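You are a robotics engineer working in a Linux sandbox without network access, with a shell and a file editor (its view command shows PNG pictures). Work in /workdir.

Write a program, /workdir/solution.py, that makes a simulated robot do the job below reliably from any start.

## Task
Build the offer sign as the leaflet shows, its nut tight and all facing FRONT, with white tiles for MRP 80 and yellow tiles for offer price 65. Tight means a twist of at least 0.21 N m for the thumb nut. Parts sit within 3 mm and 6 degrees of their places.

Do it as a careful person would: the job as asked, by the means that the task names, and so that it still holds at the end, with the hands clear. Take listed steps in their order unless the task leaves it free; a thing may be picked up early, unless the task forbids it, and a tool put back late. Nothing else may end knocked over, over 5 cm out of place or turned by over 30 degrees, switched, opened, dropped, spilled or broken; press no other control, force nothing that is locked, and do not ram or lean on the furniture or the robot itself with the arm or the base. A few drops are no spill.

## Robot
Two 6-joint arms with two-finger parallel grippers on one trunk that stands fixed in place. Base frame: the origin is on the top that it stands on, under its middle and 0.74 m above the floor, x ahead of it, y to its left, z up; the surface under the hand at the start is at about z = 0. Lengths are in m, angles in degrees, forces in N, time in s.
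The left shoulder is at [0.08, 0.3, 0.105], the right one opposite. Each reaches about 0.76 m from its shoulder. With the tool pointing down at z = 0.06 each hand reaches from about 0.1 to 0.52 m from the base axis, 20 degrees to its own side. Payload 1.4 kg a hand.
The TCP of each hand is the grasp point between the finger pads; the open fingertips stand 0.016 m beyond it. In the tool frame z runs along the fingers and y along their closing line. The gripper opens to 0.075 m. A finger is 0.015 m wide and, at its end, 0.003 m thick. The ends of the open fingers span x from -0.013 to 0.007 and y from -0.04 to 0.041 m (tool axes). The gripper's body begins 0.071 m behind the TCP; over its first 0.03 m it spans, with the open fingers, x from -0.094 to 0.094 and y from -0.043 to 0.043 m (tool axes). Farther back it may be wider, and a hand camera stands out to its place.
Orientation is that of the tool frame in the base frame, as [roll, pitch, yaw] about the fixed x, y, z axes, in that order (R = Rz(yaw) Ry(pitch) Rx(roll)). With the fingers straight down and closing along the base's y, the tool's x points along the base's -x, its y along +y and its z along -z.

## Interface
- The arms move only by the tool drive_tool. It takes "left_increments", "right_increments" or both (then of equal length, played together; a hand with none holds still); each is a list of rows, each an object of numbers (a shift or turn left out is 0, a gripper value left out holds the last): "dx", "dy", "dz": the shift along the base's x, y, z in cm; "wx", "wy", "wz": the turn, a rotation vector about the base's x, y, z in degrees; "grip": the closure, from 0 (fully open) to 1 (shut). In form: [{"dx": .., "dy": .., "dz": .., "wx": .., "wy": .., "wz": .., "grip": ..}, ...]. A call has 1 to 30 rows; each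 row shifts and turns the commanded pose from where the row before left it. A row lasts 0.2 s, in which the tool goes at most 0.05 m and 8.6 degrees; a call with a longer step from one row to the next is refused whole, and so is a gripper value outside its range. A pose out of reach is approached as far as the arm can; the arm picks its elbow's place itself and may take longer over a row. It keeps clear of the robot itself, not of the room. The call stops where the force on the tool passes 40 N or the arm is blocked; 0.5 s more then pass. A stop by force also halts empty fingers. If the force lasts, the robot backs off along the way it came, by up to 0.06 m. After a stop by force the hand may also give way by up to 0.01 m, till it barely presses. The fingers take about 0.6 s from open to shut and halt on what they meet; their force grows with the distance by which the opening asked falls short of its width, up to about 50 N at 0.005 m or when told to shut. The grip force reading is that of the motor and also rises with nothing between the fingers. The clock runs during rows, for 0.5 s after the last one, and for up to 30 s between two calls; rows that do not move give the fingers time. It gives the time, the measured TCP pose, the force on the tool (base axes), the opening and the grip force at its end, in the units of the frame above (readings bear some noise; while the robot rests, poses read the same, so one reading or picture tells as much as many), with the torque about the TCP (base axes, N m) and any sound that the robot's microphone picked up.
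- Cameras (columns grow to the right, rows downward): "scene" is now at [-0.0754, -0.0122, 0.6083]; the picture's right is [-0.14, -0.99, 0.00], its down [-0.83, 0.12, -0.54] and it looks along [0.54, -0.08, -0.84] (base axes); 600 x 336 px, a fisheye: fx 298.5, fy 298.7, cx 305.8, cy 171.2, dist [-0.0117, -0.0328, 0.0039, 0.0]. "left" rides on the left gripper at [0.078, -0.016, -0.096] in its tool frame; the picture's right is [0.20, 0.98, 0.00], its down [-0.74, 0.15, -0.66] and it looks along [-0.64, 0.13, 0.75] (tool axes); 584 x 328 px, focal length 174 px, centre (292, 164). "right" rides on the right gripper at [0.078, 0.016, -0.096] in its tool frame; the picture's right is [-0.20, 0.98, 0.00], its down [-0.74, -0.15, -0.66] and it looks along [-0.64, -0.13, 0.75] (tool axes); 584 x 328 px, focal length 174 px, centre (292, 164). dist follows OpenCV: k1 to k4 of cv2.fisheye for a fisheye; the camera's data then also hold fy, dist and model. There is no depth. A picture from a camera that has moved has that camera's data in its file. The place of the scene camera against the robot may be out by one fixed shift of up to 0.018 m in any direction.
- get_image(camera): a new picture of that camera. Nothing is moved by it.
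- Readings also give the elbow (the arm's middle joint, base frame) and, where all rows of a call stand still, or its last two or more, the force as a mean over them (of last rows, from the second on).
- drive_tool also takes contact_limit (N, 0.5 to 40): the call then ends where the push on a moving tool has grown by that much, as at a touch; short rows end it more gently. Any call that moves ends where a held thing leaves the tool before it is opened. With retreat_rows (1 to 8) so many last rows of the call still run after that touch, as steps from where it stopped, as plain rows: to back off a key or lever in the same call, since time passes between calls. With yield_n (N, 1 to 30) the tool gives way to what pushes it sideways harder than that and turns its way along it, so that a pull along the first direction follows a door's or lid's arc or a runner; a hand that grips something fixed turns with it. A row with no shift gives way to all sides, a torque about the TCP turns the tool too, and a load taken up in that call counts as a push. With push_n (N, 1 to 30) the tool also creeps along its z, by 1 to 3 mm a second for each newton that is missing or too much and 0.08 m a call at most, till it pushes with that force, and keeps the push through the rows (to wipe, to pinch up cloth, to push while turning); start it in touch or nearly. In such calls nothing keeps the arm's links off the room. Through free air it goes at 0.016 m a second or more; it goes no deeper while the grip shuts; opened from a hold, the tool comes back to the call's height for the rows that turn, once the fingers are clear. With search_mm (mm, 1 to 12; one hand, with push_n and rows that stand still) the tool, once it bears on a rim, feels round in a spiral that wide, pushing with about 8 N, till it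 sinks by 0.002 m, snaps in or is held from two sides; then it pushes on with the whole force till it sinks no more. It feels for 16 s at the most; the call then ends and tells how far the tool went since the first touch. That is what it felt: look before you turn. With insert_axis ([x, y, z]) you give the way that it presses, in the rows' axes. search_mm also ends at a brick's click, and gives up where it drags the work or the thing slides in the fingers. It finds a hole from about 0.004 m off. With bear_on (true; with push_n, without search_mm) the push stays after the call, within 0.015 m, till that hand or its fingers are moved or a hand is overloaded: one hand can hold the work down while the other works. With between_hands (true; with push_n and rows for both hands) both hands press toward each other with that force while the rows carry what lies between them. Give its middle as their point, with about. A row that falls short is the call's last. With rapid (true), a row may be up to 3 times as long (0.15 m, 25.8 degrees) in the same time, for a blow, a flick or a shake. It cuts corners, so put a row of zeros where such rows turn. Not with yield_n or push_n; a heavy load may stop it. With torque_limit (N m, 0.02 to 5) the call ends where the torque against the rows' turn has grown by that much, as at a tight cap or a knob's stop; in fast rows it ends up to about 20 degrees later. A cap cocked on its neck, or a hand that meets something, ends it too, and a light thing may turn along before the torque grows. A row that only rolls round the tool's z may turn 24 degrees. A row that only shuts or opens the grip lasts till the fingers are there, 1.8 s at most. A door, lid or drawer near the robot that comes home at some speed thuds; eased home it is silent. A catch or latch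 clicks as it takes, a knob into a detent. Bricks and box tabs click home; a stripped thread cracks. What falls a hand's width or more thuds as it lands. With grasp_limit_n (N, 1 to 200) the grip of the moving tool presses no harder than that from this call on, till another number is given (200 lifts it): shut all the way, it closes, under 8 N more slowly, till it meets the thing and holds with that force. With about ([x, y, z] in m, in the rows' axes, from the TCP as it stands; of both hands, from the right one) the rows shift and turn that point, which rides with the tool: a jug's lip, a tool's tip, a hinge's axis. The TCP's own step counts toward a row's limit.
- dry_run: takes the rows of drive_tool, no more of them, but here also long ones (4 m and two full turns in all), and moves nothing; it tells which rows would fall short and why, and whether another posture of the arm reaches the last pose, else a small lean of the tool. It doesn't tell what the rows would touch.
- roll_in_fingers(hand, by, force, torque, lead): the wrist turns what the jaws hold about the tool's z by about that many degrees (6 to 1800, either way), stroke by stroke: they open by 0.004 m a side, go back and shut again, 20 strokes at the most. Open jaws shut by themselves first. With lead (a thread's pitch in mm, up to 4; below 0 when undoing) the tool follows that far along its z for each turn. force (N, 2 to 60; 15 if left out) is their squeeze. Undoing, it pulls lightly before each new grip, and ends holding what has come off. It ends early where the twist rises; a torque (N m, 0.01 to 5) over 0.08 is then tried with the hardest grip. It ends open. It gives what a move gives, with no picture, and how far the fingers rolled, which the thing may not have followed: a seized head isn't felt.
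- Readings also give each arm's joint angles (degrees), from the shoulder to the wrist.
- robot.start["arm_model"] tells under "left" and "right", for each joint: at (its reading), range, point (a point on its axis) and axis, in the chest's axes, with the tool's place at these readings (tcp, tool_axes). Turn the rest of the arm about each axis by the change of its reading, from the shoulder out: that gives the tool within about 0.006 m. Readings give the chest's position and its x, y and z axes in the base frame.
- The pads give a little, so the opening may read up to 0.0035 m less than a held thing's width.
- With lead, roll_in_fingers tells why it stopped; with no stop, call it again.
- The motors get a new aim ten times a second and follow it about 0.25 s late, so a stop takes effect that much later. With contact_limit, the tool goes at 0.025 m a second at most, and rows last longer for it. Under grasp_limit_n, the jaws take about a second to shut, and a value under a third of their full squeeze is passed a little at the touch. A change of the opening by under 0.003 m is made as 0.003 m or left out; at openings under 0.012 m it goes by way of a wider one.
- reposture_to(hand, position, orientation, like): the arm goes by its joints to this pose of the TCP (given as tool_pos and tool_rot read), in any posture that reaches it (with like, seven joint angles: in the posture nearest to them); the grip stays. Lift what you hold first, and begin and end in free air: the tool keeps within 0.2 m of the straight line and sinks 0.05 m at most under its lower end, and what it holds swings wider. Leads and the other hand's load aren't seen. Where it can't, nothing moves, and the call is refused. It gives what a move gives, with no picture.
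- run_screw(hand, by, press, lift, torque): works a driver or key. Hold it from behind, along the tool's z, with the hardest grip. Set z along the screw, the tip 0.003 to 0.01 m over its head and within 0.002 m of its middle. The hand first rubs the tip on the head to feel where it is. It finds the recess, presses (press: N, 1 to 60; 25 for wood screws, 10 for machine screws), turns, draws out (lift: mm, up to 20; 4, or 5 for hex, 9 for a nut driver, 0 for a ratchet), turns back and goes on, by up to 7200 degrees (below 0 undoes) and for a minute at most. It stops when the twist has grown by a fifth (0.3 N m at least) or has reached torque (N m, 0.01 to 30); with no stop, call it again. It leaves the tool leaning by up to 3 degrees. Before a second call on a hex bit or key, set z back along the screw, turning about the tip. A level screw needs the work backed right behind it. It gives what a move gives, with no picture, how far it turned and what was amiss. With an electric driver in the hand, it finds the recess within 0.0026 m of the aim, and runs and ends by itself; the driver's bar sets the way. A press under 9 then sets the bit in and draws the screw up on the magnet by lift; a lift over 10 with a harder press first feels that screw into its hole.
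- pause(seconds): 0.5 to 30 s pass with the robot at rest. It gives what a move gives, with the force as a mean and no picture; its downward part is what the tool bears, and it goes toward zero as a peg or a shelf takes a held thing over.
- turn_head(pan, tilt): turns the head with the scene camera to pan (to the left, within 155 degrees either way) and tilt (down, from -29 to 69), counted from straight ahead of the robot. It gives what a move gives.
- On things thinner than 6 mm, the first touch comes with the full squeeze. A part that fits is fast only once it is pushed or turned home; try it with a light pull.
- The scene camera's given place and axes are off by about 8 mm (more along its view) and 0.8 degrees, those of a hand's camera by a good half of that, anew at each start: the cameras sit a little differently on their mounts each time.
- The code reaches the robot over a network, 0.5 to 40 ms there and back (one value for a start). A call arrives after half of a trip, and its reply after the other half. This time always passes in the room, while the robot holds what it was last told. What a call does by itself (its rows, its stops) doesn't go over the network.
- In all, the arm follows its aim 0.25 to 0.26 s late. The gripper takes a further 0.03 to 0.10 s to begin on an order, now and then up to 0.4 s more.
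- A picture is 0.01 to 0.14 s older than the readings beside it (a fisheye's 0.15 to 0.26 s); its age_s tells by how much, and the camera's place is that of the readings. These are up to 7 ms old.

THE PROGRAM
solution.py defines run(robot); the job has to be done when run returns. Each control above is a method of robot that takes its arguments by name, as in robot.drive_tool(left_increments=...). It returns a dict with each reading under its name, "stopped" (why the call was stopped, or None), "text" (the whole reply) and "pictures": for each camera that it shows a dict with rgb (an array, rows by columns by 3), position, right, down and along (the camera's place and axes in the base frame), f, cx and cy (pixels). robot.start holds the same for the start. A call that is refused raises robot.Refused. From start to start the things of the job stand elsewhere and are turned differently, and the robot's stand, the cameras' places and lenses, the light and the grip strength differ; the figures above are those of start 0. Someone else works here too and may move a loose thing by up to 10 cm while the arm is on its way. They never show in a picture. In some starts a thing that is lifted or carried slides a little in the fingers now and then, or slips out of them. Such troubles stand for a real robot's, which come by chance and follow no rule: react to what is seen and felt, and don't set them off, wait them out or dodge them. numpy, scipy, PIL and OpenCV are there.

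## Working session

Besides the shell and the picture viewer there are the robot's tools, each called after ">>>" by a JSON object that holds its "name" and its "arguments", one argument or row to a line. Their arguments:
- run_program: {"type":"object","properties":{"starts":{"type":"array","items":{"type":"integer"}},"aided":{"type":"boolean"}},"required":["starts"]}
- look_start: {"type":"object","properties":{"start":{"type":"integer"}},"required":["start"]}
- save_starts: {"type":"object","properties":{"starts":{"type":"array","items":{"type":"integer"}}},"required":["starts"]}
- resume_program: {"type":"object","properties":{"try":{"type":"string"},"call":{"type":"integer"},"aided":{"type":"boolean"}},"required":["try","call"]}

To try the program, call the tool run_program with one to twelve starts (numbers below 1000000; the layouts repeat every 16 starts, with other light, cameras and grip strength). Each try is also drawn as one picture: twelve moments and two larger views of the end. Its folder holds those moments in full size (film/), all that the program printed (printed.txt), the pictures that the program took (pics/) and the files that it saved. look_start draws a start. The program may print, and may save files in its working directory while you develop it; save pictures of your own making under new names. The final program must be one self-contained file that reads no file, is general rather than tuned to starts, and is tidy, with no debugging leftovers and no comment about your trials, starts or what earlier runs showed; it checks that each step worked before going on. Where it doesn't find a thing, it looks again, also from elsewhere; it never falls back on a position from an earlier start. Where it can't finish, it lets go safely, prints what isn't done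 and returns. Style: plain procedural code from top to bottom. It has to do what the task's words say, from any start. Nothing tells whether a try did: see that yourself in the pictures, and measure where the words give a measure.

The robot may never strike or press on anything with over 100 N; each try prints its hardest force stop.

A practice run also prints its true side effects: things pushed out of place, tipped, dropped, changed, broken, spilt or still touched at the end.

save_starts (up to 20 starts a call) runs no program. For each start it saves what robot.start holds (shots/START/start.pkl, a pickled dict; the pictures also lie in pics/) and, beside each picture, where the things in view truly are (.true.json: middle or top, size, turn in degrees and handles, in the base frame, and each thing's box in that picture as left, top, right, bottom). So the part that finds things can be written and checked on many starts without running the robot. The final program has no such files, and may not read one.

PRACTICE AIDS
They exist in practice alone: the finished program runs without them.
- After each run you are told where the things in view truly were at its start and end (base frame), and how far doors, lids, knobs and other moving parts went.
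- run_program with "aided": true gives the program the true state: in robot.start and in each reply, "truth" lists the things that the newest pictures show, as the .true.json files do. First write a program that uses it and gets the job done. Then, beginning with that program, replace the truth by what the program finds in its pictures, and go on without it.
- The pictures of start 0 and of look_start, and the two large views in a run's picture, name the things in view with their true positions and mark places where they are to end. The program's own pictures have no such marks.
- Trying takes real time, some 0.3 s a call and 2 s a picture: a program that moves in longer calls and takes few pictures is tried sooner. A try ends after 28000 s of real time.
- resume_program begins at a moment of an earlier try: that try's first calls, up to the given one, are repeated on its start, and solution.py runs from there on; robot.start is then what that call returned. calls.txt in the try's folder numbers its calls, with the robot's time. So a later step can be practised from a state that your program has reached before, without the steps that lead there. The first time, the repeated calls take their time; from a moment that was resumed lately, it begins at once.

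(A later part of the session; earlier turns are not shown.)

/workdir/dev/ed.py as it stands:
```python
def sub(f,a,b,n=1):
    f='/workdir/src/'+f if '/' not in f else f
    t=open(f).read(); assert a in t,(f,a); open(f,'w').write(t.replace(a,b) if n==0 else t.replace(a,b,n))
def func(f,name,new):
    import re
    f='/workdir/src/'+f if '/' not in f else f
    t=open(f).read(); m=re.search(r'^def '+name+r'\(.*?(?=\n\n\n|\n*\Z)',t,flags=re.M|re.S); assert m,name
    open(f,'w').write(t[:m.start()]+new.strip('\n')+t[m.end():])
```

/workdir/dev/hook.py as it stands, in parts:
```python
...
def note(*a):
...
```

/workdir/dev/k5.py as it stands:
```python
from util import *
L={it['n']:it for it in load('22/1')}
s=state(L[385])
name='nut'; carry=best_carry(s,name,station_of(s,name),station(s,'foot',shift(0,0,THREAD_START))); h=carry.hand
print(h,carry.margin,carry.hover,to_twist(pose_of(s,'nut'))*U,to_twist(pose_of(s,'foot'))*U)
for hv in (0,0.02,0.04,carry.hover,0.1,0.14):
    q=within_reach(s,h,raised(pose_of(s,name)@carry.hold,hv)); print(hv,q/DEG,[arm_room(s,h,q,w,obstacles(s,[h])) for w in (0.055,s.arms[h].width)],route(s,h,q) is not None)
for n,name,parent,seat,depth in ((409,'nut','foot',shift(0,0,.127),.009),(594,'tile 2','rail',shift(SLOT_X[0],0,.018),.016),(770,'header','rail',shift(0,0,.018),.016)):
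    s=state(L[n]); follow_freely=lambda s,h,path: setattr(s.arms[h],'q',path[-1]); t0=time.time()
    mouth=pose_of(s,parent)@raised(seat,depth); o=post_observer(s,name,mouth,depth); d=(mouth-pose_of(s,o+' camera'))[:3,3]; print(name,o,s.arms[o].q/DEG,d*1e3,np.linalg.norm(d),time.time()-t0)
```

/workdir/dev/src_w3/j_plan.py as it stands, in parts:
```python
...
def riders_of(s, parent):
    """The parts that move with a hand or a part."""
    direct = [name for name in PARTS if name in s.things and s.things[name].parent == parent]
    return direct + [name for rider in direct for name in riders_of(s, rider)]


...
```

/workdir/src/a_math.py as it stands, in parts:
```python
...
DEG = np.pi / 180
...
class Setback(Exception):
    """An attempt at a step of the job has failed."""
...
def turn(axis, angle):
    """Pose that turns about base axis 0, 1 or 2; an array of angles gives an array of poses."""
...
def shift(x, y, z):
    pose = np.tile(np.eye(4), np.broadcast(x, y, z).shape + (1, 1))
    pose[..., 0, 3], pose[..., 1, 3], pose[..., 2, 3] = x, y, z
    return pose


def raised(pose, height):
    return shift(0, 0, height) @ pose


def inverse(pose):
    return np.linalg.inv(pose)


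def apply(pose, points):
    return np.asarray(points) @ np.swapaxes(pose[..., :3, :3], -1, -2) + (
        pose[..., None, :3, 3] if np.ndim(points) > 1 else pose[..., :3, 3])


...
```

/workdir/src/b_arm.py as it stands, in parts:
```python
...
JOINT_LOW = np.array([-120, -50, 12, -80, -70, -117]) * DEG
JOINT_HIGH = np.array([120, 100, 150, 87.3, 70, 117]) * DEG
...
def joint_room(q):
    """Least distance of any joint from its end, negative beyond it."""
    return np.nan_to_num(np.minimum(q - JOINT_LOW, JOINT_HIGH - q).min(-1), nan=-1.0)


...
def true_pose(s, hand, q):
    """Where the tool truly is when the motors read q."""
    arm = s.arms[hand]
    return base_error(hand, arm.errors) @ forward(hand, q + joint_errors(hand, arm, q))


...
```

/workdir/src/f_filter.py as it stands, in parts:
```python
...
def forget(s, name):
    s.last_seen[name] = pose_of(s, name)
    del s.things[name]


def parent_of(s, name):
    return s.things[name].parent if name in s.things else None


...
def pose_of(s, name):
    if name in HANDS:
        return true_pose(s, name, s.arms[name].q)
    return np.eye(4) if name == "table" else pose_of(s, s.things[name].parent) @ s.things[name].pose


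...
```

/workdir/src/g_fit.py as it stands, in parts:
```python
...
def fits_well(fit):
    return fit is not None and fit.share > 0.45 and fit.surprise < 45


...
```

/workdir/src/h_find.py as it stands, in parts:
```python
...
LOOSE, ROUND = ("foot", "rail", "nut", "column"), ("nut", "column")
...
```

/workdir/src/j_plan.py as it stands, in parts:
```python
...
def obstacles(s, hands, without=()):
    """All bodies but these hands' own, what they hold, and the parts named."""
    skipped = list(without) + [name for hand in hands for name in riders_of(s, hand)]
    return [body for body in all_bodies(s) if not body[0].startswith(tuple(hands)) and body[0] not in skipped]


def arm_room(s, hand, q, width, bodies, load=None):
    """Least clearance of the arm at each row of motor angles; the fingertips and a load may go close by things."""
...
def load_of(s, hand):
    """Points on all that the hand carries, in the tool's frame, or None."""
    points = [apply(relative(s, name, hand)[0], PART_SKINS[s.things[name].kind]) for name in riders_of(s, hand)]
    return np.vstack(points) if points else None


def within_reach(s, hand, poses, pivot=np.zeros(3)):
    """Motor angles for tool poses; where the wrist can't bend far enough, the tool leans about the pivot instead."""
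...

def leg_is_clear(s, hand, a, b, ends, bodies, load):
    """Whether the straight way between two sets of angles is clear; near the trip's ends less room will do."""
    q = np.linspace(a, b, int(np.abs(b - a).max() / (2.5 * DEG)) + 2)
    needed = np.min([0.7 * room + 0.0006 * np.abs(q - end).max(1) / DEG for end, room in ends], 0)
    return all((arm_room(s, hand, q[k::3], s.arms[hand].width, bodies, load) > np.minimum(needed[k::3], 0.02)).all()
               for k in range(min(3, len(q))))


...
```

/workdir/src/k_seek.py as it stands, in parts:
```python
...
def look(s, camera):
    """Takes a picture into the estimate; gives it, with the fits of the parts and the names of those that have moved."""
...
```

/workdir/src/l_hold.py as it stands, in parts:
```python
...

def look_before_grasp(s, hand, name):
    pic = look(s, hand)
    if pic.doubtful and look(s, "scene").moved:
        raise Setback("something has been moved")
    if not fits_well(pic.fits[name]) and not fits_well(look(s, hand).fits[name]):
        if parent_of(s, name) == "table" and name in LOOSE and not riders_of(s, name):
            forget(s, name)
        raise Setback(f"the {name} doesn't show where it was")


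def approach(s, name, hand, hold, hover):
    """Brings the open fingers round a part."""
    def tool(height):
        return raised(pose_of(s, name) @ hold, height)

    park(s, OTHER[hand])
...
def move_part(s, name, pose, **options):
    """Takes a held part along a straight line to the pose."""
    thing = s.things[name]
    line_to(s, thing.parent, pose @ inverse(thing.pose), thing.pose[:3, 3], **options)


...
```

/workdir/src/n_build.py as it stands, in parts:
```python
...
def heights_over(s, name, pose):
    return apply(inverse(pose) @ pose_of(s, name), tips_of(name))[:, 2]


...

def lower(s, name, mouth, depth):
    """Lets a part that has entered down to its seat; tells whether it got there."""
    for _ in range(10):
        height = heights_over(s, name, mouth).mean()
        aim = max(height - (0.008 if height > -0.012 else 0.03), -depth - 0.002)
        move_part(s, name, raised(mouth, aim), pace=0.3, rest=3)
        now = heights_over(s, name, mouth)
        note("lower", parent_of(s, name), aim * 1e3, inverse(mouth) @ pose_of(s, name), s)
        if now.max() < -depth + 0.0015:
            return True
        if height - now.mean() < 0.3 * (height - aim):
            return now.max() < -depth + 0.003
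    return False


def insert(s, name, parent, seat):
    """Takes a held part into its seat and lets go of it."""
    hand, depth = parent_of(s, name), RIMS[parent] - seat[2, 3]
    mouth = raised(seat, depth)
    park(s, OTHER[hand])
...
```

```bash
cd /workdir/dev && python - <<'E'
from ed import *
func('j_plan.py','leg_is_clear','''
def leg_is_clear(s, hand, a, b, trip):
    """Whether the straight way between two sets of angles is clear; near the trip's ends less room will do."""
    q = np.linspace(a, b, int(np.abs(b - a).max() / (2.5 * DEG)) + 2)
    needed = np.min([0.7 * room + 0.03 * trip.berth * np.abs(q - end).max(1) / DEG for end, room in trip.ends], 0)
    needed = np.minimum(needed, trip.berth)
    return all((arm_room(s, hand, q[k::3], s.arms[hand].width, trip.bodies, trip.load) > needed[k::3]).all()
               for k in range(min(3, len(q))))
''')
func('j_plan.py','route','''
def waypoints(s, hand, start, goal, trip):
    """Clear postures to pass through: first those straight above the ends, then random ones along the way."""
    above = within_reach(s, hand, raised(true_pose(s, hand, start), np.array([0.04, 0.09])))
    above = np.vstack([above, within_reach(s, hand, raised(true_pose(s, hand, goal), np.array([0.04, 0.09])))])
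    mix, size = s.random.uniform(-0.1, 1.1, (400, 1)).clip(0, 1), s.random.uniform(0.1, 1.5, (400, 1))
    vias = start + mix * (goal - start) + size * s.random.normal([0, -25, -25, 0, 0, 0], [8, 8, 12, 14, 8, 15], (400, 6)) * DEG
    vias = np.clip(vias, JOINT_LOW + 2 * DEG, JOINT_HIGH - 2 * DEG)
    vias = vias[np.argsort(np.linalg.norm(vias - start, axis=1) + np.linalg.norm(vias - goal, axis=1))]
    vias = vias[arm_room(s, hand, vias, s.arms[hand].width, trip.bodies, trip.load) > trip.berth + 0.002]
    return list(above[joint_room(above) > -0.2 * DEG]) + list(vias[::max(1, len(vias) // 50)])


def route(s, hand, goal):
    """Motor angles that lead to the goal clear of everything, by way of up to two postures; None if there are none."""
    start, trip = s.arms[hand].q, SimpleNamespace(bodies=obstacles(s, [hand]), load=load_of(s, hand))
    rooms = arm_room(s, hand, np.array([start, goal]), s.arms[hand].width, trip.bodies, trip.load)
    trip.ends = list(zip((start, goal), np.minimum(rooms, rooms / 0.7) - 0.001))
    for trip.berth in (0.02, 0.014, 0.009) if rooms[1] >= 0 else ():
        if leg_is_clear(s, hand, start, goal, trip):
            return [goal]
        outs, ins = [], []
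        for via in waypoints(s, hand, start, goal, trip):
            leaves, arrives = (leg_is_clear(s, hand, end, via, trip) for end in (start, goal))
            if leaves and arrives:
                return [via, via, goal]
            pairs = [(via, other) for other in ins[:2] + ins[2:][-2:]] * leaves
            pairs += [(other, via) for other in outs[:2] + outs[2:][-2:]] * arrives
            for first, second in pairs:
                if leg_is_clear(s, hand, first, second, trip):
                    return [first, first, second, second, goal]
            outs, ins = outs + [via] * leaves, ins + [via] * arrives
    return None
''')
func('n_build.py','lower','''
def lower(s, name, mouth, depth):
    """Lets a part that has entered down to its seat, easing it sideways where it catches; tells whether it got there."""
    catches, aside = 0, np.zeros(3)
    while catches < 7:
        height = heights_over(s, name, mouth).mean()
        aim = max(height - (0.006 if catches else 0.009 if height > -0.02 else 0.025), -depth - 0.003)
        move_part(s, name, raised(mouth, aim) @ shift(*aside), pace=0.3, rest=3)
        now, off = heights_over(s, name, mouth), (inverse(mouth) @ pose_of(s, name))[:3, 3] * [1, 1, 0]
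        note("lower", parent_of(s, name), aim * 1e3, inverse(mouth) @ pose_of(s, name), aside * 1e3, s)
        if now.max() < -depth + (0.0025 if catches > 1 else 0.0015):
            return True
        if height - now.mean() > max(0.4 * (height - aim), 0.002):
            catches, aside = 0, np.zeros(3)
        else:
            way = apply(turn(2, 2.4), aside) if catches else -off
            catches, aside = catches + 1, way / (np.linalg.norm(way) + 1e-9) * (0.002 + 0.0005 * catches)
    return False
''')
func('l_hold.py','look_before_grasp','''
def look_before_grasp(s, hand, name):
    """Makes sure that the part is still there; one that stands in a holder may be judged by that."""
    for _ in range(2):
        pic = look(s, hand)
        if pic.doubtful and look(s, "scene").moved:
            raise Setback("something has been moved")
        if pic.fits[name] is not None and pic.fits[name].share > 0.25 and parent_of(s, name) != "table":
            return
        if fits_well(pic.fits[name]):
            return
    if parent_of(s, name) == "table" and name in LOOSE and not riders_of(s, name):
        forget(s, name)
    raise Setback(f"the {name} doesn't show where it was")
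''')
sub('k5.py' if 0 else '/workdir/dev/k5.py',"follow_freely=lambda s,h,path: setattr(s.arms[h],'q',path[-1])","import util; util.follow_freely=lambda s,h,path: setattr(s.arms[h],'q',path[-1])")
E
python k5.py
```

```text
left 0.42145056530313385 0.06 [190.46  65.74  -0.07  -0.01   0.01  -0.  ] [ 180.77  -55.61    0.01    0.01    0.04 -123.87]
0 [-84.07  -0.35 135.88  40.68 -21.38  96.44] [array(0.01), array(0.01)] True
0.02 [-83.97  -2.84 133.1   45.91 -21.38  96.55] [array(0.01), array(0.01)] True
0.04 [-83.86  -4.87 130.    50.99 -21.38  96.66] [array(0.02), array(0.02)] True
0.06 [-83.76  -6.46 126.62  55.92 -21.37  96.77] [array(0.02), array(0.02)] True
0.1 [-83.55  -8.4  119.01  65.38 -21.36  96.99] [array(0.02), array(0.02)] True
0.14 [-83.35  -8.84 110.28  74.48 -21.35  97.2 ] [array(0.02), array(0.02)] True
nut right [  2.34 -19.62 110.04  82.19 -33.77 -21.4 ] [  44.27  222.69 -114.69] 0.25437012374921886 0.8124809265136719
tile 2 left [ -9.02 -34.64 127.47  80.42  36.56 -33.52] [ 152.42 -165.72 -156.16] 0.2740063020550813 0.5044548511505127
header right [ 48.23 -43.86 103.24  67.97   2.51 -73.14] [ -26.67  250.91 -222.  ] 0.336075855735428 0.2219688892364502
```

```bash
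cd /workdir && ls && wc -l src/*.py && cat build.py && cat dev/hook.py
```

```text
build.py
dev
pics
runs
shots
solution.py
src
start0
v
    86 src/a_math.py
   101 src/b_arm.py
   152 src/c_parts.py
    39 src/d_hand.py
   127 src/e_pic.py
   170 src/f_filter.py
   152 src/g_fit.py
   134 src/h_find.py
   116 src/i_move.py
   194 src/j_plan.py
   160 src/k_seek.py
   203 src/l_hold.py
   161 src/m_site.py
   269 src/n_build.py
  2064 total
import sys,glob,re
# usage: build.py [extra dev files...]   concatenates src modules (+ dev files) into solution.py
def strip(t): return re.sub(r'^from (?:[a-z]_\w+|util|hook) import \*\n','',t,flags=re.M)
parts=[strip(open(f).read()).strip('\n') for f in sorted(glob.glob('/workdir/src/[a-z]_*.py'))+sys.argv[1:]]
open('/workdir/solution.py','w').write('\n\n\n'.join(parts)+'\n')
# ---- development logging
import pickle, copy, time
np.set_printoptions(precision=2,suppress=True,linewidth=200)
TN={'sign foot':'foot','price rail':'rail','sign column':'column','thumb nut':'nut','header board':'header'}
for _k,_n in enumerate(['zero','three','eight','five','six','seven']): TN[_n+' tile']='tile %d'%_k
U=np.array([1e3,1e3,1e3,57.3,57.3,57.3])
def truth_poses(truth):
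    out={}
    for t in truth or []:
        if t['name'] in TN:
            c=t['centre']; out[TN[t['name']]]=shift(c[0],c[1],c[2]-t['size'][2]/2)@turn(2,t['yaw']*DEG)
    return out
def freeze(s):
    st=copy.copy(s); st.robot=None; st.clutter=None; st.reading={a:b for a,b in st.reading.items() if a!='pictures'}
    st.things={a:SimpleNamespace(**{**vars(b),'model':None}) for a,b in st.things.items()}
    return pickle.dumps(st)
SPY=[None]
class Spy:
    def __init__(self,robot):
        self.robot=robot; self.start=robot.start; self.Refused=robot.Refused; self.n=0; self.s=None; self.truth={}; self.log=open('log.pkl','wb'); self.notes=open('notes.txt','w'); SPY[0]=self; self.t0=time.time()
    def __getattr__(self,name):
        def call(**k):
            state=freeze(self.s) if name=='get_image' and self.s is not None else None
            r=getattr(self.robot,name)(**k); self.n+=1
            self.truth.update(truth_poses(r.get('truth')))
            rr=dict(r)
            if rr.get('pictures'): rr['pictures']={c:{**p,'rgb':cv2.imencode('.png',p['rgb'])[1]} for c,p in rr['pictures'].items()}
            pickle.dump(dict(n=self.n,name=name,args=k,reply=rr,state=state),self.log); self.log.flush()
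            return r
        return call
def fitline(fits): return ' '.join(f"{n.replace('tile ','t')[:4]}:{f.share:.2f}{'' if fits_well(f) else '!'}" for n,f in fits.items() if f is not None)
def err(s,name):
    T=SPY[0] and SPY[0].truth.get(name)
    if T is None or name not in s.things: return None
    P=pose_of(s,name); return np.r_[(P[:3,3]-T[:3,3])*1e3,wrap(yaw_of(P)-yaw_of(T))/DEG*(name not in ROUND)].round(1)
def short(s,h):
    r=s.reading; return f"F={np.array(r.get(h+'_mean force',r[h+'_wrist_force'])).round(1)} T={r[h+'_ft_torque']} w={r[h+'_width']*1e3:.1f}"
def note(*a):
    out=[]
    if SPY[0] is None and not __import__('os').environ.get('V'): return
    for x in a:
        if isinstance(x,SimpleNamespace) and hasattr(x,'fits'): out.append('   look '+x.camera[:5]+' '+fitline(x.fits))
        elif isinstance(x,SimpleNamespace) and hasattr(x,'arms'):
            if len(a)>1 and isinstance(a[1],str) and a[1] in PARTS: out.append(f'err {err(x,a[1])}')
            if len(a)>1 and isinstance(a[1],str) and a[1] in HANDS: out.append(short(x,a[1]))
        elif isinstance(x,np.ndarray) and x.shape==(6,): out.append(str((x*U).round(1)))
        elif isinstance(x,np.ndarray) and x.shape==(4,4): out.append(str((to_twist(x)*U).round(1)))
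        elif isinstance(x,float): out.append(f'{x:.3g}')
        else: out.append(str(x))
    p=SPY[0]
    if p is None: print(*out)
    else: print(f'#{p.n} {time.time()-p.t0:.0f}s',*out,file=p.notes,flush=True)
def checkpoint(s,label):
    open(f'ck_{label}.pkl','wb').write(pickle.dumps((freeze(s),s.robot.n,s.robot.truth))); note('CHECKPOINT',label)
def thaw(data):
    s=pickle.loads(data)
    for t in s.things.values(): t.model=MODELS.get(t.kind)
    if np.ndim(s.heights): s.clutter=2*CELL*(ndimage.distance_transform_edt(s.heights[...,None]<=np.arange(60)*2*CELL)-0.5)
    return s
def restore(robot,run,label):
    import glob
    data,n,truth=pickle.load(open(glob.glob(f'/workdir/runs/{run}/ck_{label}.pkl')[0],'rb'))
    s=thaw(data); s.robot=Spy(robot); s.robot.n=n; s.robot.truth=truth; s.robot.s=s
    return s
def dev_state(robot):
    robot=Spy(robot); s=new_state(robot); robot.s=s; return s
```

```bash
cd /workdir && cat src/a_math.py src/b_arm.py src/c_parts.py src/d_hand.py
```

```text
"""Builds the offer sign: foot, column, price rail, thumb nut, four tiles and the header board.

One filter holds the arms' errors, the cameras' mounts and the poses of all parts, and is fed by
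fitting edge models of the parts to each picture. Moves are planned against that estimate.
Lengths are in metres and angles in radians; a pose is a 4 x 4 matrix.
"""
from types import SimpleNamespace

import cv2
import numpy as np
from scipy import ndimage
from scipy.spatial import ConvexHull
from scipy.spatial.transform import Rotation

DEG = np.pi / 180
MM = 0.001
X, Y, Z = np.eye(3)


class Setback(Exception):
    """An attempt at a step of the job has failed."""


# ---------------------------------------------------------------- poses

def turn(axis, angle):
    """Pose that turns about base axis 0, 1 or 2; an array of angles gives an array of poses."""
    angle = np.asarray(angle, float)
    i, j = (axis + 1) % 3, (axis + 2) % 3
    pose = np.tile(np.eye(4), angle.shape + (1, 1))
    pose[..., i, i] = pose[..., j, j] = np.cos(angle)
    pose[..., j, i] = np.sin(angle)
    pose[..., i, j] = -np.sin(angle)
    return pose


def shift(x, y, z):
    pose = np.tile(np.eye(4), np.broadcast(x, y, z).shape + (1, 1))
    pose[..., 0, 3], pose[..., 1, 3], pose[..., 2, 3] = x, y, z
    return pose


def raised(pose, height):
    return shift(0, 0, height) @ pose


def inverse(pose):
    return np.linalg.inv(pose)


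def apply(pose, points):
    return np.asarray(points) @ np.swapaxes(pose[..., :3, :3], -1, -2) + (
        pose[..., None, :3, 3] if np.ndim(points) > 1 else pose[..., :3, 3])


def from_twist(twist):
    pose = shift(*twist[:3])
    pose[:3, :3] = Rotation.from_rotvec(twist[3:]).as_matrix()
    return pose


def to_twist(pose):
    return np.r_[pose[:3, 3], Rotation.from_matrix(pose[:3, :3]).as_rotvec()]


def adjoint(pose):
    """Takes a twist given in the pose's own frame into its parent's frame."""
    rotation = pose[:3, :3]
    return np.block([[rotation, np.cross(pose[:3, 3], rotation.T).T], [np.zeros((3, 3)), rotation]])


def yaw_of(pose):
    return np.arctan2(pose[..., 1, 0], pose[..., 0, 0])


def on_table(pose):
    return shift(*pose[:2, 3], 0) @ turn(2, yaw_of(pose))


def wrap(angle):
    return (angle + np.pi) % (2 * np.pi) - np.pi


def ramp(value, zero, one):
    return np.clip((value - zero) / (one - zero), 0, 1)

from a_math import *
# ---------------------------------------------------------------- arms
# Joints of both arms: azimuth, shoulder, elbow, wrist pitch, wrist lean, roll.

HANDS = ("left", "right")
SIDE = {"left": 1, "right": -1}
OTHER = {"left": "right", "right": "left"}
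BASE = {hand: shift(0.06, 0.3 * SIDE[hand], 0.105) for hand in HANDS}
SHOULDER, UPPER_ARM, FOREARM, WRIST = 0.02, 0.264, (0.245, 0.06), 0.074
DOWN = np.diag([-1.0, 1.0, -1.0, 1.0])
TOOL = DOWN @ shift(0.044, 0, 0.1663)
JOINT_LOW = np.array([-120, -50, 12, -80, -70, -117]) * DEG
JOINT_HIGH = np.array([120, 100, 150, 87.3, 70, 117]) * DEG
STICTION = np.array([0.33, 0.8, 0.72, 0.8, 0.52, 0.48]) * DEG

# An arm's errors: base twist, joint offsets, flex under its weight, backlash, play left by the last move.
ARM_SPREAD = np.r_[np.array([10, 4, 2]) * MM, np.array([0.3, 0.4, 0.3, 0.6, 0.6, 0.6, 3, 3, 3]) * DEG,
                   np.array([0, 0.8, 1, 3, 4, 2]) * DEG, [0.08 * DEG] * 6, [0.1 * DEG] * 6]
ARM_MEAN = np.r_[np.zeros(3), np.array([0, -0.7, 0, 0, 0, 0, 0, 0, 0]) * DEG,
                 np.array([0, 0.8, 1, 3.8, 5, 1]) * DEG, np.array([0.14, 0.05, 0.03, 0.05, 0.08, 0.05]) * DEG, np.zeros(6)]
OFFSET, FLEX, LASH, PLAY = (slice(k, k + 6) for k in (6, 12, 18, 24))


def links(hand, q):
    """Poses of upper arm, forearm, wrist, hand and tool for one row or many rows of joint angles."""
    q = np.moveaxis(q, -1, 0)
    upper = BASE[hand] @ turn(2, q[0]) @ shift(SHOULDER, 0, 0) @ turn(1, q[1])
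    fore = upper @ shift(0, 0, UPPER_ARM) @ turn(1, q[2] - np.pi / 2)
    wrist = fore @ shift(FOREARM[0], 0, FOREARM[1]) @ turn(1, q[3] - np.pi / 2)
    stem = wrist @ shift(0, 0, -WRIST) @ turn(0, -q[4])
    return upper, fore, wrist, stem, stem @ turn(2, -q[5]) @ TOOL


def forward(hand, q):
    return links(hand, q)[-1]


def backward(hand, pose):
    """Joint angles for one or many tool poses; NaN where the arm is too short."""
    stem = inverse(BASE[hand]) @ pose @ inverse(TOOL)
    x, y, z = np.moveaxis(stem[..., :3, 3], -1, 0)
    azimuth = np.arctan2(y, x)
    axes = turn(2, -azimuth) @ stem
    pitch = np.arctan2(axes[..., 0, 2], axes[..., 2, 2])
    out, up = np.hypot(x, y) - SHOULDER + WRIST * np.sin(pitch), z + WRIST * np.cos(pitch)
    length = np.hypot(*FOREARM)
    cosine = (out ** 2 + up ** 2 - UPPER_ARM ** 2 - length ** 2) / (2 * UPPER_ARM * length)
    bend = np.arccos(np.where(np.abs(cosine) < 1, cosine, np.nan))
    shoulder = np.arctan2(out, up) - np.arctan2(length * np.sin(bend), UPPER_ARM + length * np.cos(bend))
    elbow = bend + np.arctan2(FOREARM[1], FOREARM[0])
    return np.stack([azimuth, shoulder, elbow, pitch + np.pi - shoulder - elbow,
                     np.arcsin(np.clip(axes[..., 1, 2], -1, 1)), np.arctan2(-axes[..., 1, 0], axes[..., 1, 1])], -1)


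def joint_room(q):
    """Least distance of any joint from its end, negative beyond it."""
    return np.nan_to_num(np.minimum(q - JOINT_LOW, JOINT_HIGH - q).min(-1), nan=-1.0)


def weight_levers(hand, q):
    """Lever arms with which the arm's weight loads each joint."""
    upper, fore, wrist, stem, tool = links(hand, q)
    middle = apply(tool, [-0.03, 0, -0.12])
    levers = [np.zeros(middle.shape[:-1])]
    for link, axis, sign in ((upper, 1, 1), (fore, 1, 1), (wrist, 1, 1), (stem, 0, -1), (stem, 2, -1)):
        levers.append(sign * np.cross(link[..., :3, axis], middle - link[..., :3, 3])[..., 2] * -1)
    forearm = 0.125 * np.cos(q[..., 1] + q[..., 2] - 104 * DEG)
    levers[1] = levers[1] + forearm + 0.16 * np.sin(q[..., 1])
    levers[2] = levers[2] + forearm
    return np.stack(levers, -1)


def base_error(hand, errors):
    return BASE[hand] @ from_twist(errors[:6]) @ inverse(BASE[hand])


def joint_errors(hand, arm, q):
    errors = arm.errors
    return errors[OFFSET] + errors[FLEX] * weight_levers(hand, q) - errors[LASH] * arm.slack + errors[PLAY]


def true_pose(s, hand, q):
    """Where the tool truly is when the motors read q."""
    arm = s.arms[hand]
    return base_error(hand, arm.errors) @ forward(hand, q + joint_errors(hand, arm, q))


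def motor_angles(s, hand, pose):
    """What the motors read when the tool truly is at the pose."""
    arm = s.arms[hand]
    q = backward(hand, inverse(base_error(hand, arm.errors)) @ pose)
    return q - joint_errors(hand, arm, q)


def joint_twists(hand, q):
    """Twist of the tool, in its own frame, for a turn of each joint."""
    upper, fore, wrist, stem, tool = links(hand, q)
    to_tool = inverse(tool)
    joints = ((BASE[hand], 5, 1), (upper, 4, 1), (fore, 4, 1), (wrist, 4, 1), (stem, 3, -1), (stem, 5, -1))
    return np.stack([sign * adjoint(to_tool @ link)[:, axis] for link, axis, sign in joints], 1)

from b_arm import *
# ---------------------------------------------------------------- parts
# Each part stands on z = 0 of its own frame and faces -y. A row of edges holds a point, its
# tangent, the normals of the faces to its left and right, and their materials.

RED, YELLOW, GREEN, WOOD, DARK, PALE, GREY, METAL, HOLE = range(9)
FOOT_TOP, ROD_TOP = 0.016, 0.136
COLUMN_HEIGHT, RAIL_HEIGHT, NUT_HEIGHT, TILE_HEIGHT, HEADER_HEIGHT = 0.07, 0.034, 0.016, 0.062, 0.13
SLOT_X, LEG_X = (-0.094, -0.052, 0.052, 0.094), 0.126
RACK_TOP, STAND_TOP = 0.022, 0.028
TILES = [f"tile {k}" for k in range(6)]
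# What stands in each holder: name, kind and place.
RIDERS = {"stand": [("header", "header", (0, 0, 0.006))],
          "rack": [(name, ("white", "yellow")[k // 3], (0.05 * (k % 3 - 1), 0.07 * (k // 3 - 0.5), 0.006))
                   for k, name in enumerate(TILES)]}


def line(start, end, left, right, materials, count):
    start, end = np.array(start, float), np.array(end, float)
    tangent = (end - start) / np.linalg.norm(end - start)
    return [np.r_[start + (end - start) * t, tangent, left, right, materials]
            for t in np.linspace(0, 1, count + 2)[1:-1]]


def rectangle(x, y, width, depth):
    return np.array([[-1, -1], [1, -1], [1, 1], [-1, 1]]) * [width / 2, depth / 2] + [x, y]


def outline(corners, z, normal, materials, counts, printed=False):
    edges = []
    for k, (a, b) in enumerate(zip(corners, np.roll(corners, -1, 0))):
        side = normal if printed else np.cross(np.r_[b - a, 0] / np.linalg.norm(b - a), normal)
        edges += line(np.r_[a, z], np.r_[b, z], normal, side, materials, counts[k % 2])
    return edges


def block(x, width, depth, low, high, material, counts, top=True, bottom=True):
    corners, both = rectangle(x, 0, width, depth), (material, material)
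    edges = outline(corners, high, Z, both, counts) if top else []
    edges += outline(corners[::-1], low, -Z, both, counts) if bottom else []
    for corner, left, right in zip(corners, (-X, -Y, X, Y), (-Y, X, Y, -X)):
        edges += line(np.r_[corner, low], np.r_[corner, high], left, right, both, counts[2])
    return edges


def ring(centre, radius, normal, outward, materials, count, start=0.0, sweep=2 * np.pi):
    spokes = [np.array([np.cos(a), np.sin(a), 0]) for a in start + (np.arange(count) + 0.5) / count * sweep]
    return [np.r_[centre + radius * u, np.cross(normal, outward * u), normal, outward * u, materials] for u in spokes]


def solid(corners):
    """Convex body round the corners: inside, planes[:, :3] @ p + planes[:, 3] is negative for each plane."""
    return SimpleNamespace(corners=np.array(corners), planes=np.unique(ConvexHull(corners).equations.round(6), axis=0))


def prism(corners, low, high):
    return solid([[x, y, z] for x, y in corners for z in (low, high)])


def box(x, width, depth, low, high):
    return prism(rectangle(x, 0, width, depth), low, high)


def cylinder(radius, low, high):
    return prism(apply(turn(2, np.arange(16) * np.pi / 8), radius * X)[:, :2], low, high)


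def model(edges, solids=(), rods=(), creases=True):
    """Rods are upright cylinders on the part's axis: radius, bottom, top, material, samples."""
    solids = list(solids) + [cylinder(*rod[:3]) for rod in rods]
    return SimpleNamespace(edges=np.array(edges), solids=solids, rods=rods, creases=creases)


def foot_model():
    x, y, radius, dark = 0.0614, 0.0364, 0.0182, (DARK, DARK)
    edges = outline(rectangle(0, -0.038, 0.09, 0.02), FOOT_TOP, Z, (YELLOW, DARK), (14, 6), printed=True)
    for normal, z in ((Z, 0.0155), (-Z, 0.0026)):
        for k, corner in enumerate(((x, y), (-x, y), (-x, -y), (x, -y))):
            edges += ring(np.r_[corner, z], radius, normal, 1, dark, 4, k * np.pi / 2, np.pi / 2)
        for out, half, far, count in ((X, y, x, 10), (-X, y, x, 10), (Y, x, y, 16), (-Y, x, y, 16)):
            along, middle = np.cross(normal, out) * half, out * (far + radius) + z * Z
            edges += line(middle - along, middle + along, normal, out, dark, count)
    plate = prism(np.vstack([rectangle(0, 0, 0.134, 0.109), rectangle(0, 0, 0.159, 0.084)]), 0.003, 0.0155)
    return model(edges, [plate], [(0.004, FOOT_TOP, ROD_TOP, METAL, 16)], creases=False)


def rail_model():
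    edges = block(0, 0.276, 0.028, 0, RAIL_HEIGHT, RED, (40, 5, 5))
    for x in SLOT_X:
        edges += outline(rectangle(x, 0, 0.0376, 0.0136)[::-1], RAIL_HEIGHT, Z, (RED, HOLE), (6, 3))
    for x in (-LEG_X, LEG_X):
        edges += outline(rectangle(x, 0, 0.0136, 0.0136)[::-1], RAIL_HEIGHT, Z, (RED, HOLE), (3, 3))
    edges += ring(RAIL_HEIGHT * Z, 0.0047, Z, -1, (RED, HOLE), 10)
    return model(edges, [box(0, 0.276, 0.028, 0, RAIL_HEIGHT)])


def header_model():
    low, stripe = 0.0708, 0.0765
    edges = block(0, 0.264, 0.008, stripe, HEADER_HEIGHT, GREEN, (40, 2, 9), bottom=False)
    for side in (-1, 1):
        face, along = side * 0.004 * Y, side * X
        edges += line(face - 0.13 * along + stripe * Z, face + 0.13 * along + stripe * Z,
                      side * Y, side * Y, (YELLOW, GREEN), 30)
        edges += line(face + 0.118 * along + low * Z, face - 0.118 * along + low * Z,
                      side * Y, -Z, (YELLOW, GREEN), 30)
        edges += block(side * LEG_X, 0.012, 0.012, 0.0008, low, GREEN, (3, 3, 14), top=False)
    legs = [box(side * LEG_X, 0.012, 0.012, 0, low) for side in (-1, 1)]
    return model(edges, [box(0, 0.264, 0.008, low, HEADER_HEIGHT)] + legs)


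def column_model():
    top = COLUMN_HEIGHT * Z
    edges = ring(top, 0.013, Z, 1, (GREY, METAL), 24) + ring(top, 0.0045, Z, -1, (GREY, HOLE), 14)
    edges += ring(0 * Z, 0.013, -Z, 1, (METAL, METAL), 20)
    return model(edges, rods=[(0.013, 0, COLUMN_HEIGHT, METAL, 14)])


def nut_model():
    top = NUT_HEIGHT * Z
    edges = ring(top, 0.0157, Z, 1, (DARK, DARK), 24) + ring(top, 0.0041, Z, -1, (DARK, HOLE), 10)
    edges += ring(0.004 * Z, 0.0157, -Z, 1, (DARK, DARK), 24)
    return model(edges, rods=[(0.0157, 0.004, NUT_HEIGHT, DARK, 3)])


def block_model(width, depth, height, material, counts, chamfer=0.0):
    return model(block(0, width, depth, chamfer, height, material, counts), [box(0, width, depth, 0, height)])


MODELS = {
    "foot": foot_model(), "rail": rail_model(), "header": header_model(),
    "column": column_model(), "nut": nut_model(),
    "white": block_model(0.036, 0.012, TILE_HEIGHT, PALE, (7, 3, 12), 0.003),
    "yellow": block_model(0.036, 0.012, TILE_HEIGHT, YELLOW, (7, 3, 12), 0.003),
    "rack": block_model(0.165, 0.115, RACK_TOP, WOOD, (20, 14, 4)),
    "stand": block_model(0.3, 0.04, STAND_TOP, WOOD, (30, 6, 4)),
}



def filled_rack():
    tiles = [(MODELS[kind], place) for _, kind, place in RIDERS["rack"]]
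    return model(np.vstack([MODELS["rack"].edges] + [tile.edges + np.r_[place, np.zeros(11)] for tile, place in tiles]),
                 MODELS["rack"].solids + [solid(tile.solids[0].corners + place) for tile, place in tiles])


def filled_stand():
    """The header may lean either way, so it only counts for what it may hide."""
    legs = [box(side * LEG_X, 0.016, 0.02, STAND_TOP, 0.08) for side in (-1, 1)]
    return model(MODELS["stand"].edges, MODELS["stand"].solids + legs + [box(0, 0.27, 0.024, 0.072, 0.14)])


AS_FOUND = {**MODELS, "rack": filled_rack(), "stand": filled_stand()}
from c_parts import *
# ---------------------------------------------------------------- the robot's own shape

OPEN = 0.075
# A finger is a tapering plate; its corners are given in the tool's frame with its pad on y = 0.
FINGER_OUTER = np.array([[6.85, 3, 11], [7.36, 6.98, -13.2], [7.48, 22.6, -51]]) * MM
FINGER_FAR = np.array([[-5.69, -0.56, 13.9], [-52.4, 2.06, -39]]) * MM
FINGER_TIP = np.array([[7, 0, 16], [7, 3, 16], [-7, 0, 16], [-7, 3, 16]]) * MM
FINGER_WAIST = np.array([[7.5, 0, -13], [7.5, 7, -13], [-31, 0, -13], [-31, 7, -13]]) * MM
FINGER_ROOT = np.array([[9, 0, -68], [9, 29, -68], [-80, 0, -68], [-80, 29, -68]]) * MM
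BODY = solid([[x, y, z] for x in (-0.094, 0.008) for y in (-0.05, 0.05) for z in (-0.066, -0.1)])
LINK_SOLIDS = ([box(0, 0.075, 0.085, -0.045, 0.3)], [box(0.125, 0.31, 0.07, 0.0, 0.095)],
               [box(0, 0.07, 0.07, -0.07, 0.035), box(0.027, 0.122, 0.066, -0.107, -0.04)],
               [cylinder(0.034, -0.07, 0.02)])
MOUNTINGS = [("pole", np.eye(4), [cylinder(0.056, 0, 0.05)]), ("scene camera", np.eye(4), [box(-0.005, 0.07, 0.07, 0, 0.5)])]
MOUNTINGS += [("base", BASE[hand], [cylinder(0.06, -0.105, 0), box(0, 0.08, 0.21, -0.105, -0.095)]) for hand in HANDS]


def camera_solids(hand):
    """The hand's camera and the stalk that it sits on."""
    middle = np.array([0.083, -0.017 * SIDE[hand], -0.102])
    cube = np.array([[x, y, z] for x in (-1, 1) for y in (-1, 1) for z in (-1, 1)])
    return [solid(middle + 0.02 * cube), solid(np.vstack([middle + 0.007 * cube, [-0.02, 0, -0.125] + 0.007 * cube]))]


def finger_model(side):
    """The finger on that side of the tool's y, with the edges that the hand's own camera sees."""
    flip, dark, edges = np.array([1, side, 1]), (DARK, DARK), []
    for a, b, left, right, count in ((FINGER_OUTER[1], FINGER_OUTER[0], X, Y + 0.2 * Z, 8),
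                                     (FINGER_OUTER[2], FINGER_OUTER[1], X, Y + 0.4 * Z, 16),
                                     (FINGER_FAR[0], FINGER_FAR[1], -Y, Z - X, 20)):
        start, end = (a, b)[::side]
        edges += line(start * flip, end * flip, left * flip, right * flip, dark, count)
    halves = ((FINGER_TIP, FINGER_WAIST), (FINGER_WAIST, FINGER_ROOT))
    return model(edges, [solid(np.vstack(half) * flip) for half in halves], creases=False)


FINGERS = {side: finger_model(side) for side in (-1, 1)}
CAMERA_SOLIDS = {hand: camera_solids(hand) for hand in HANDS}
```

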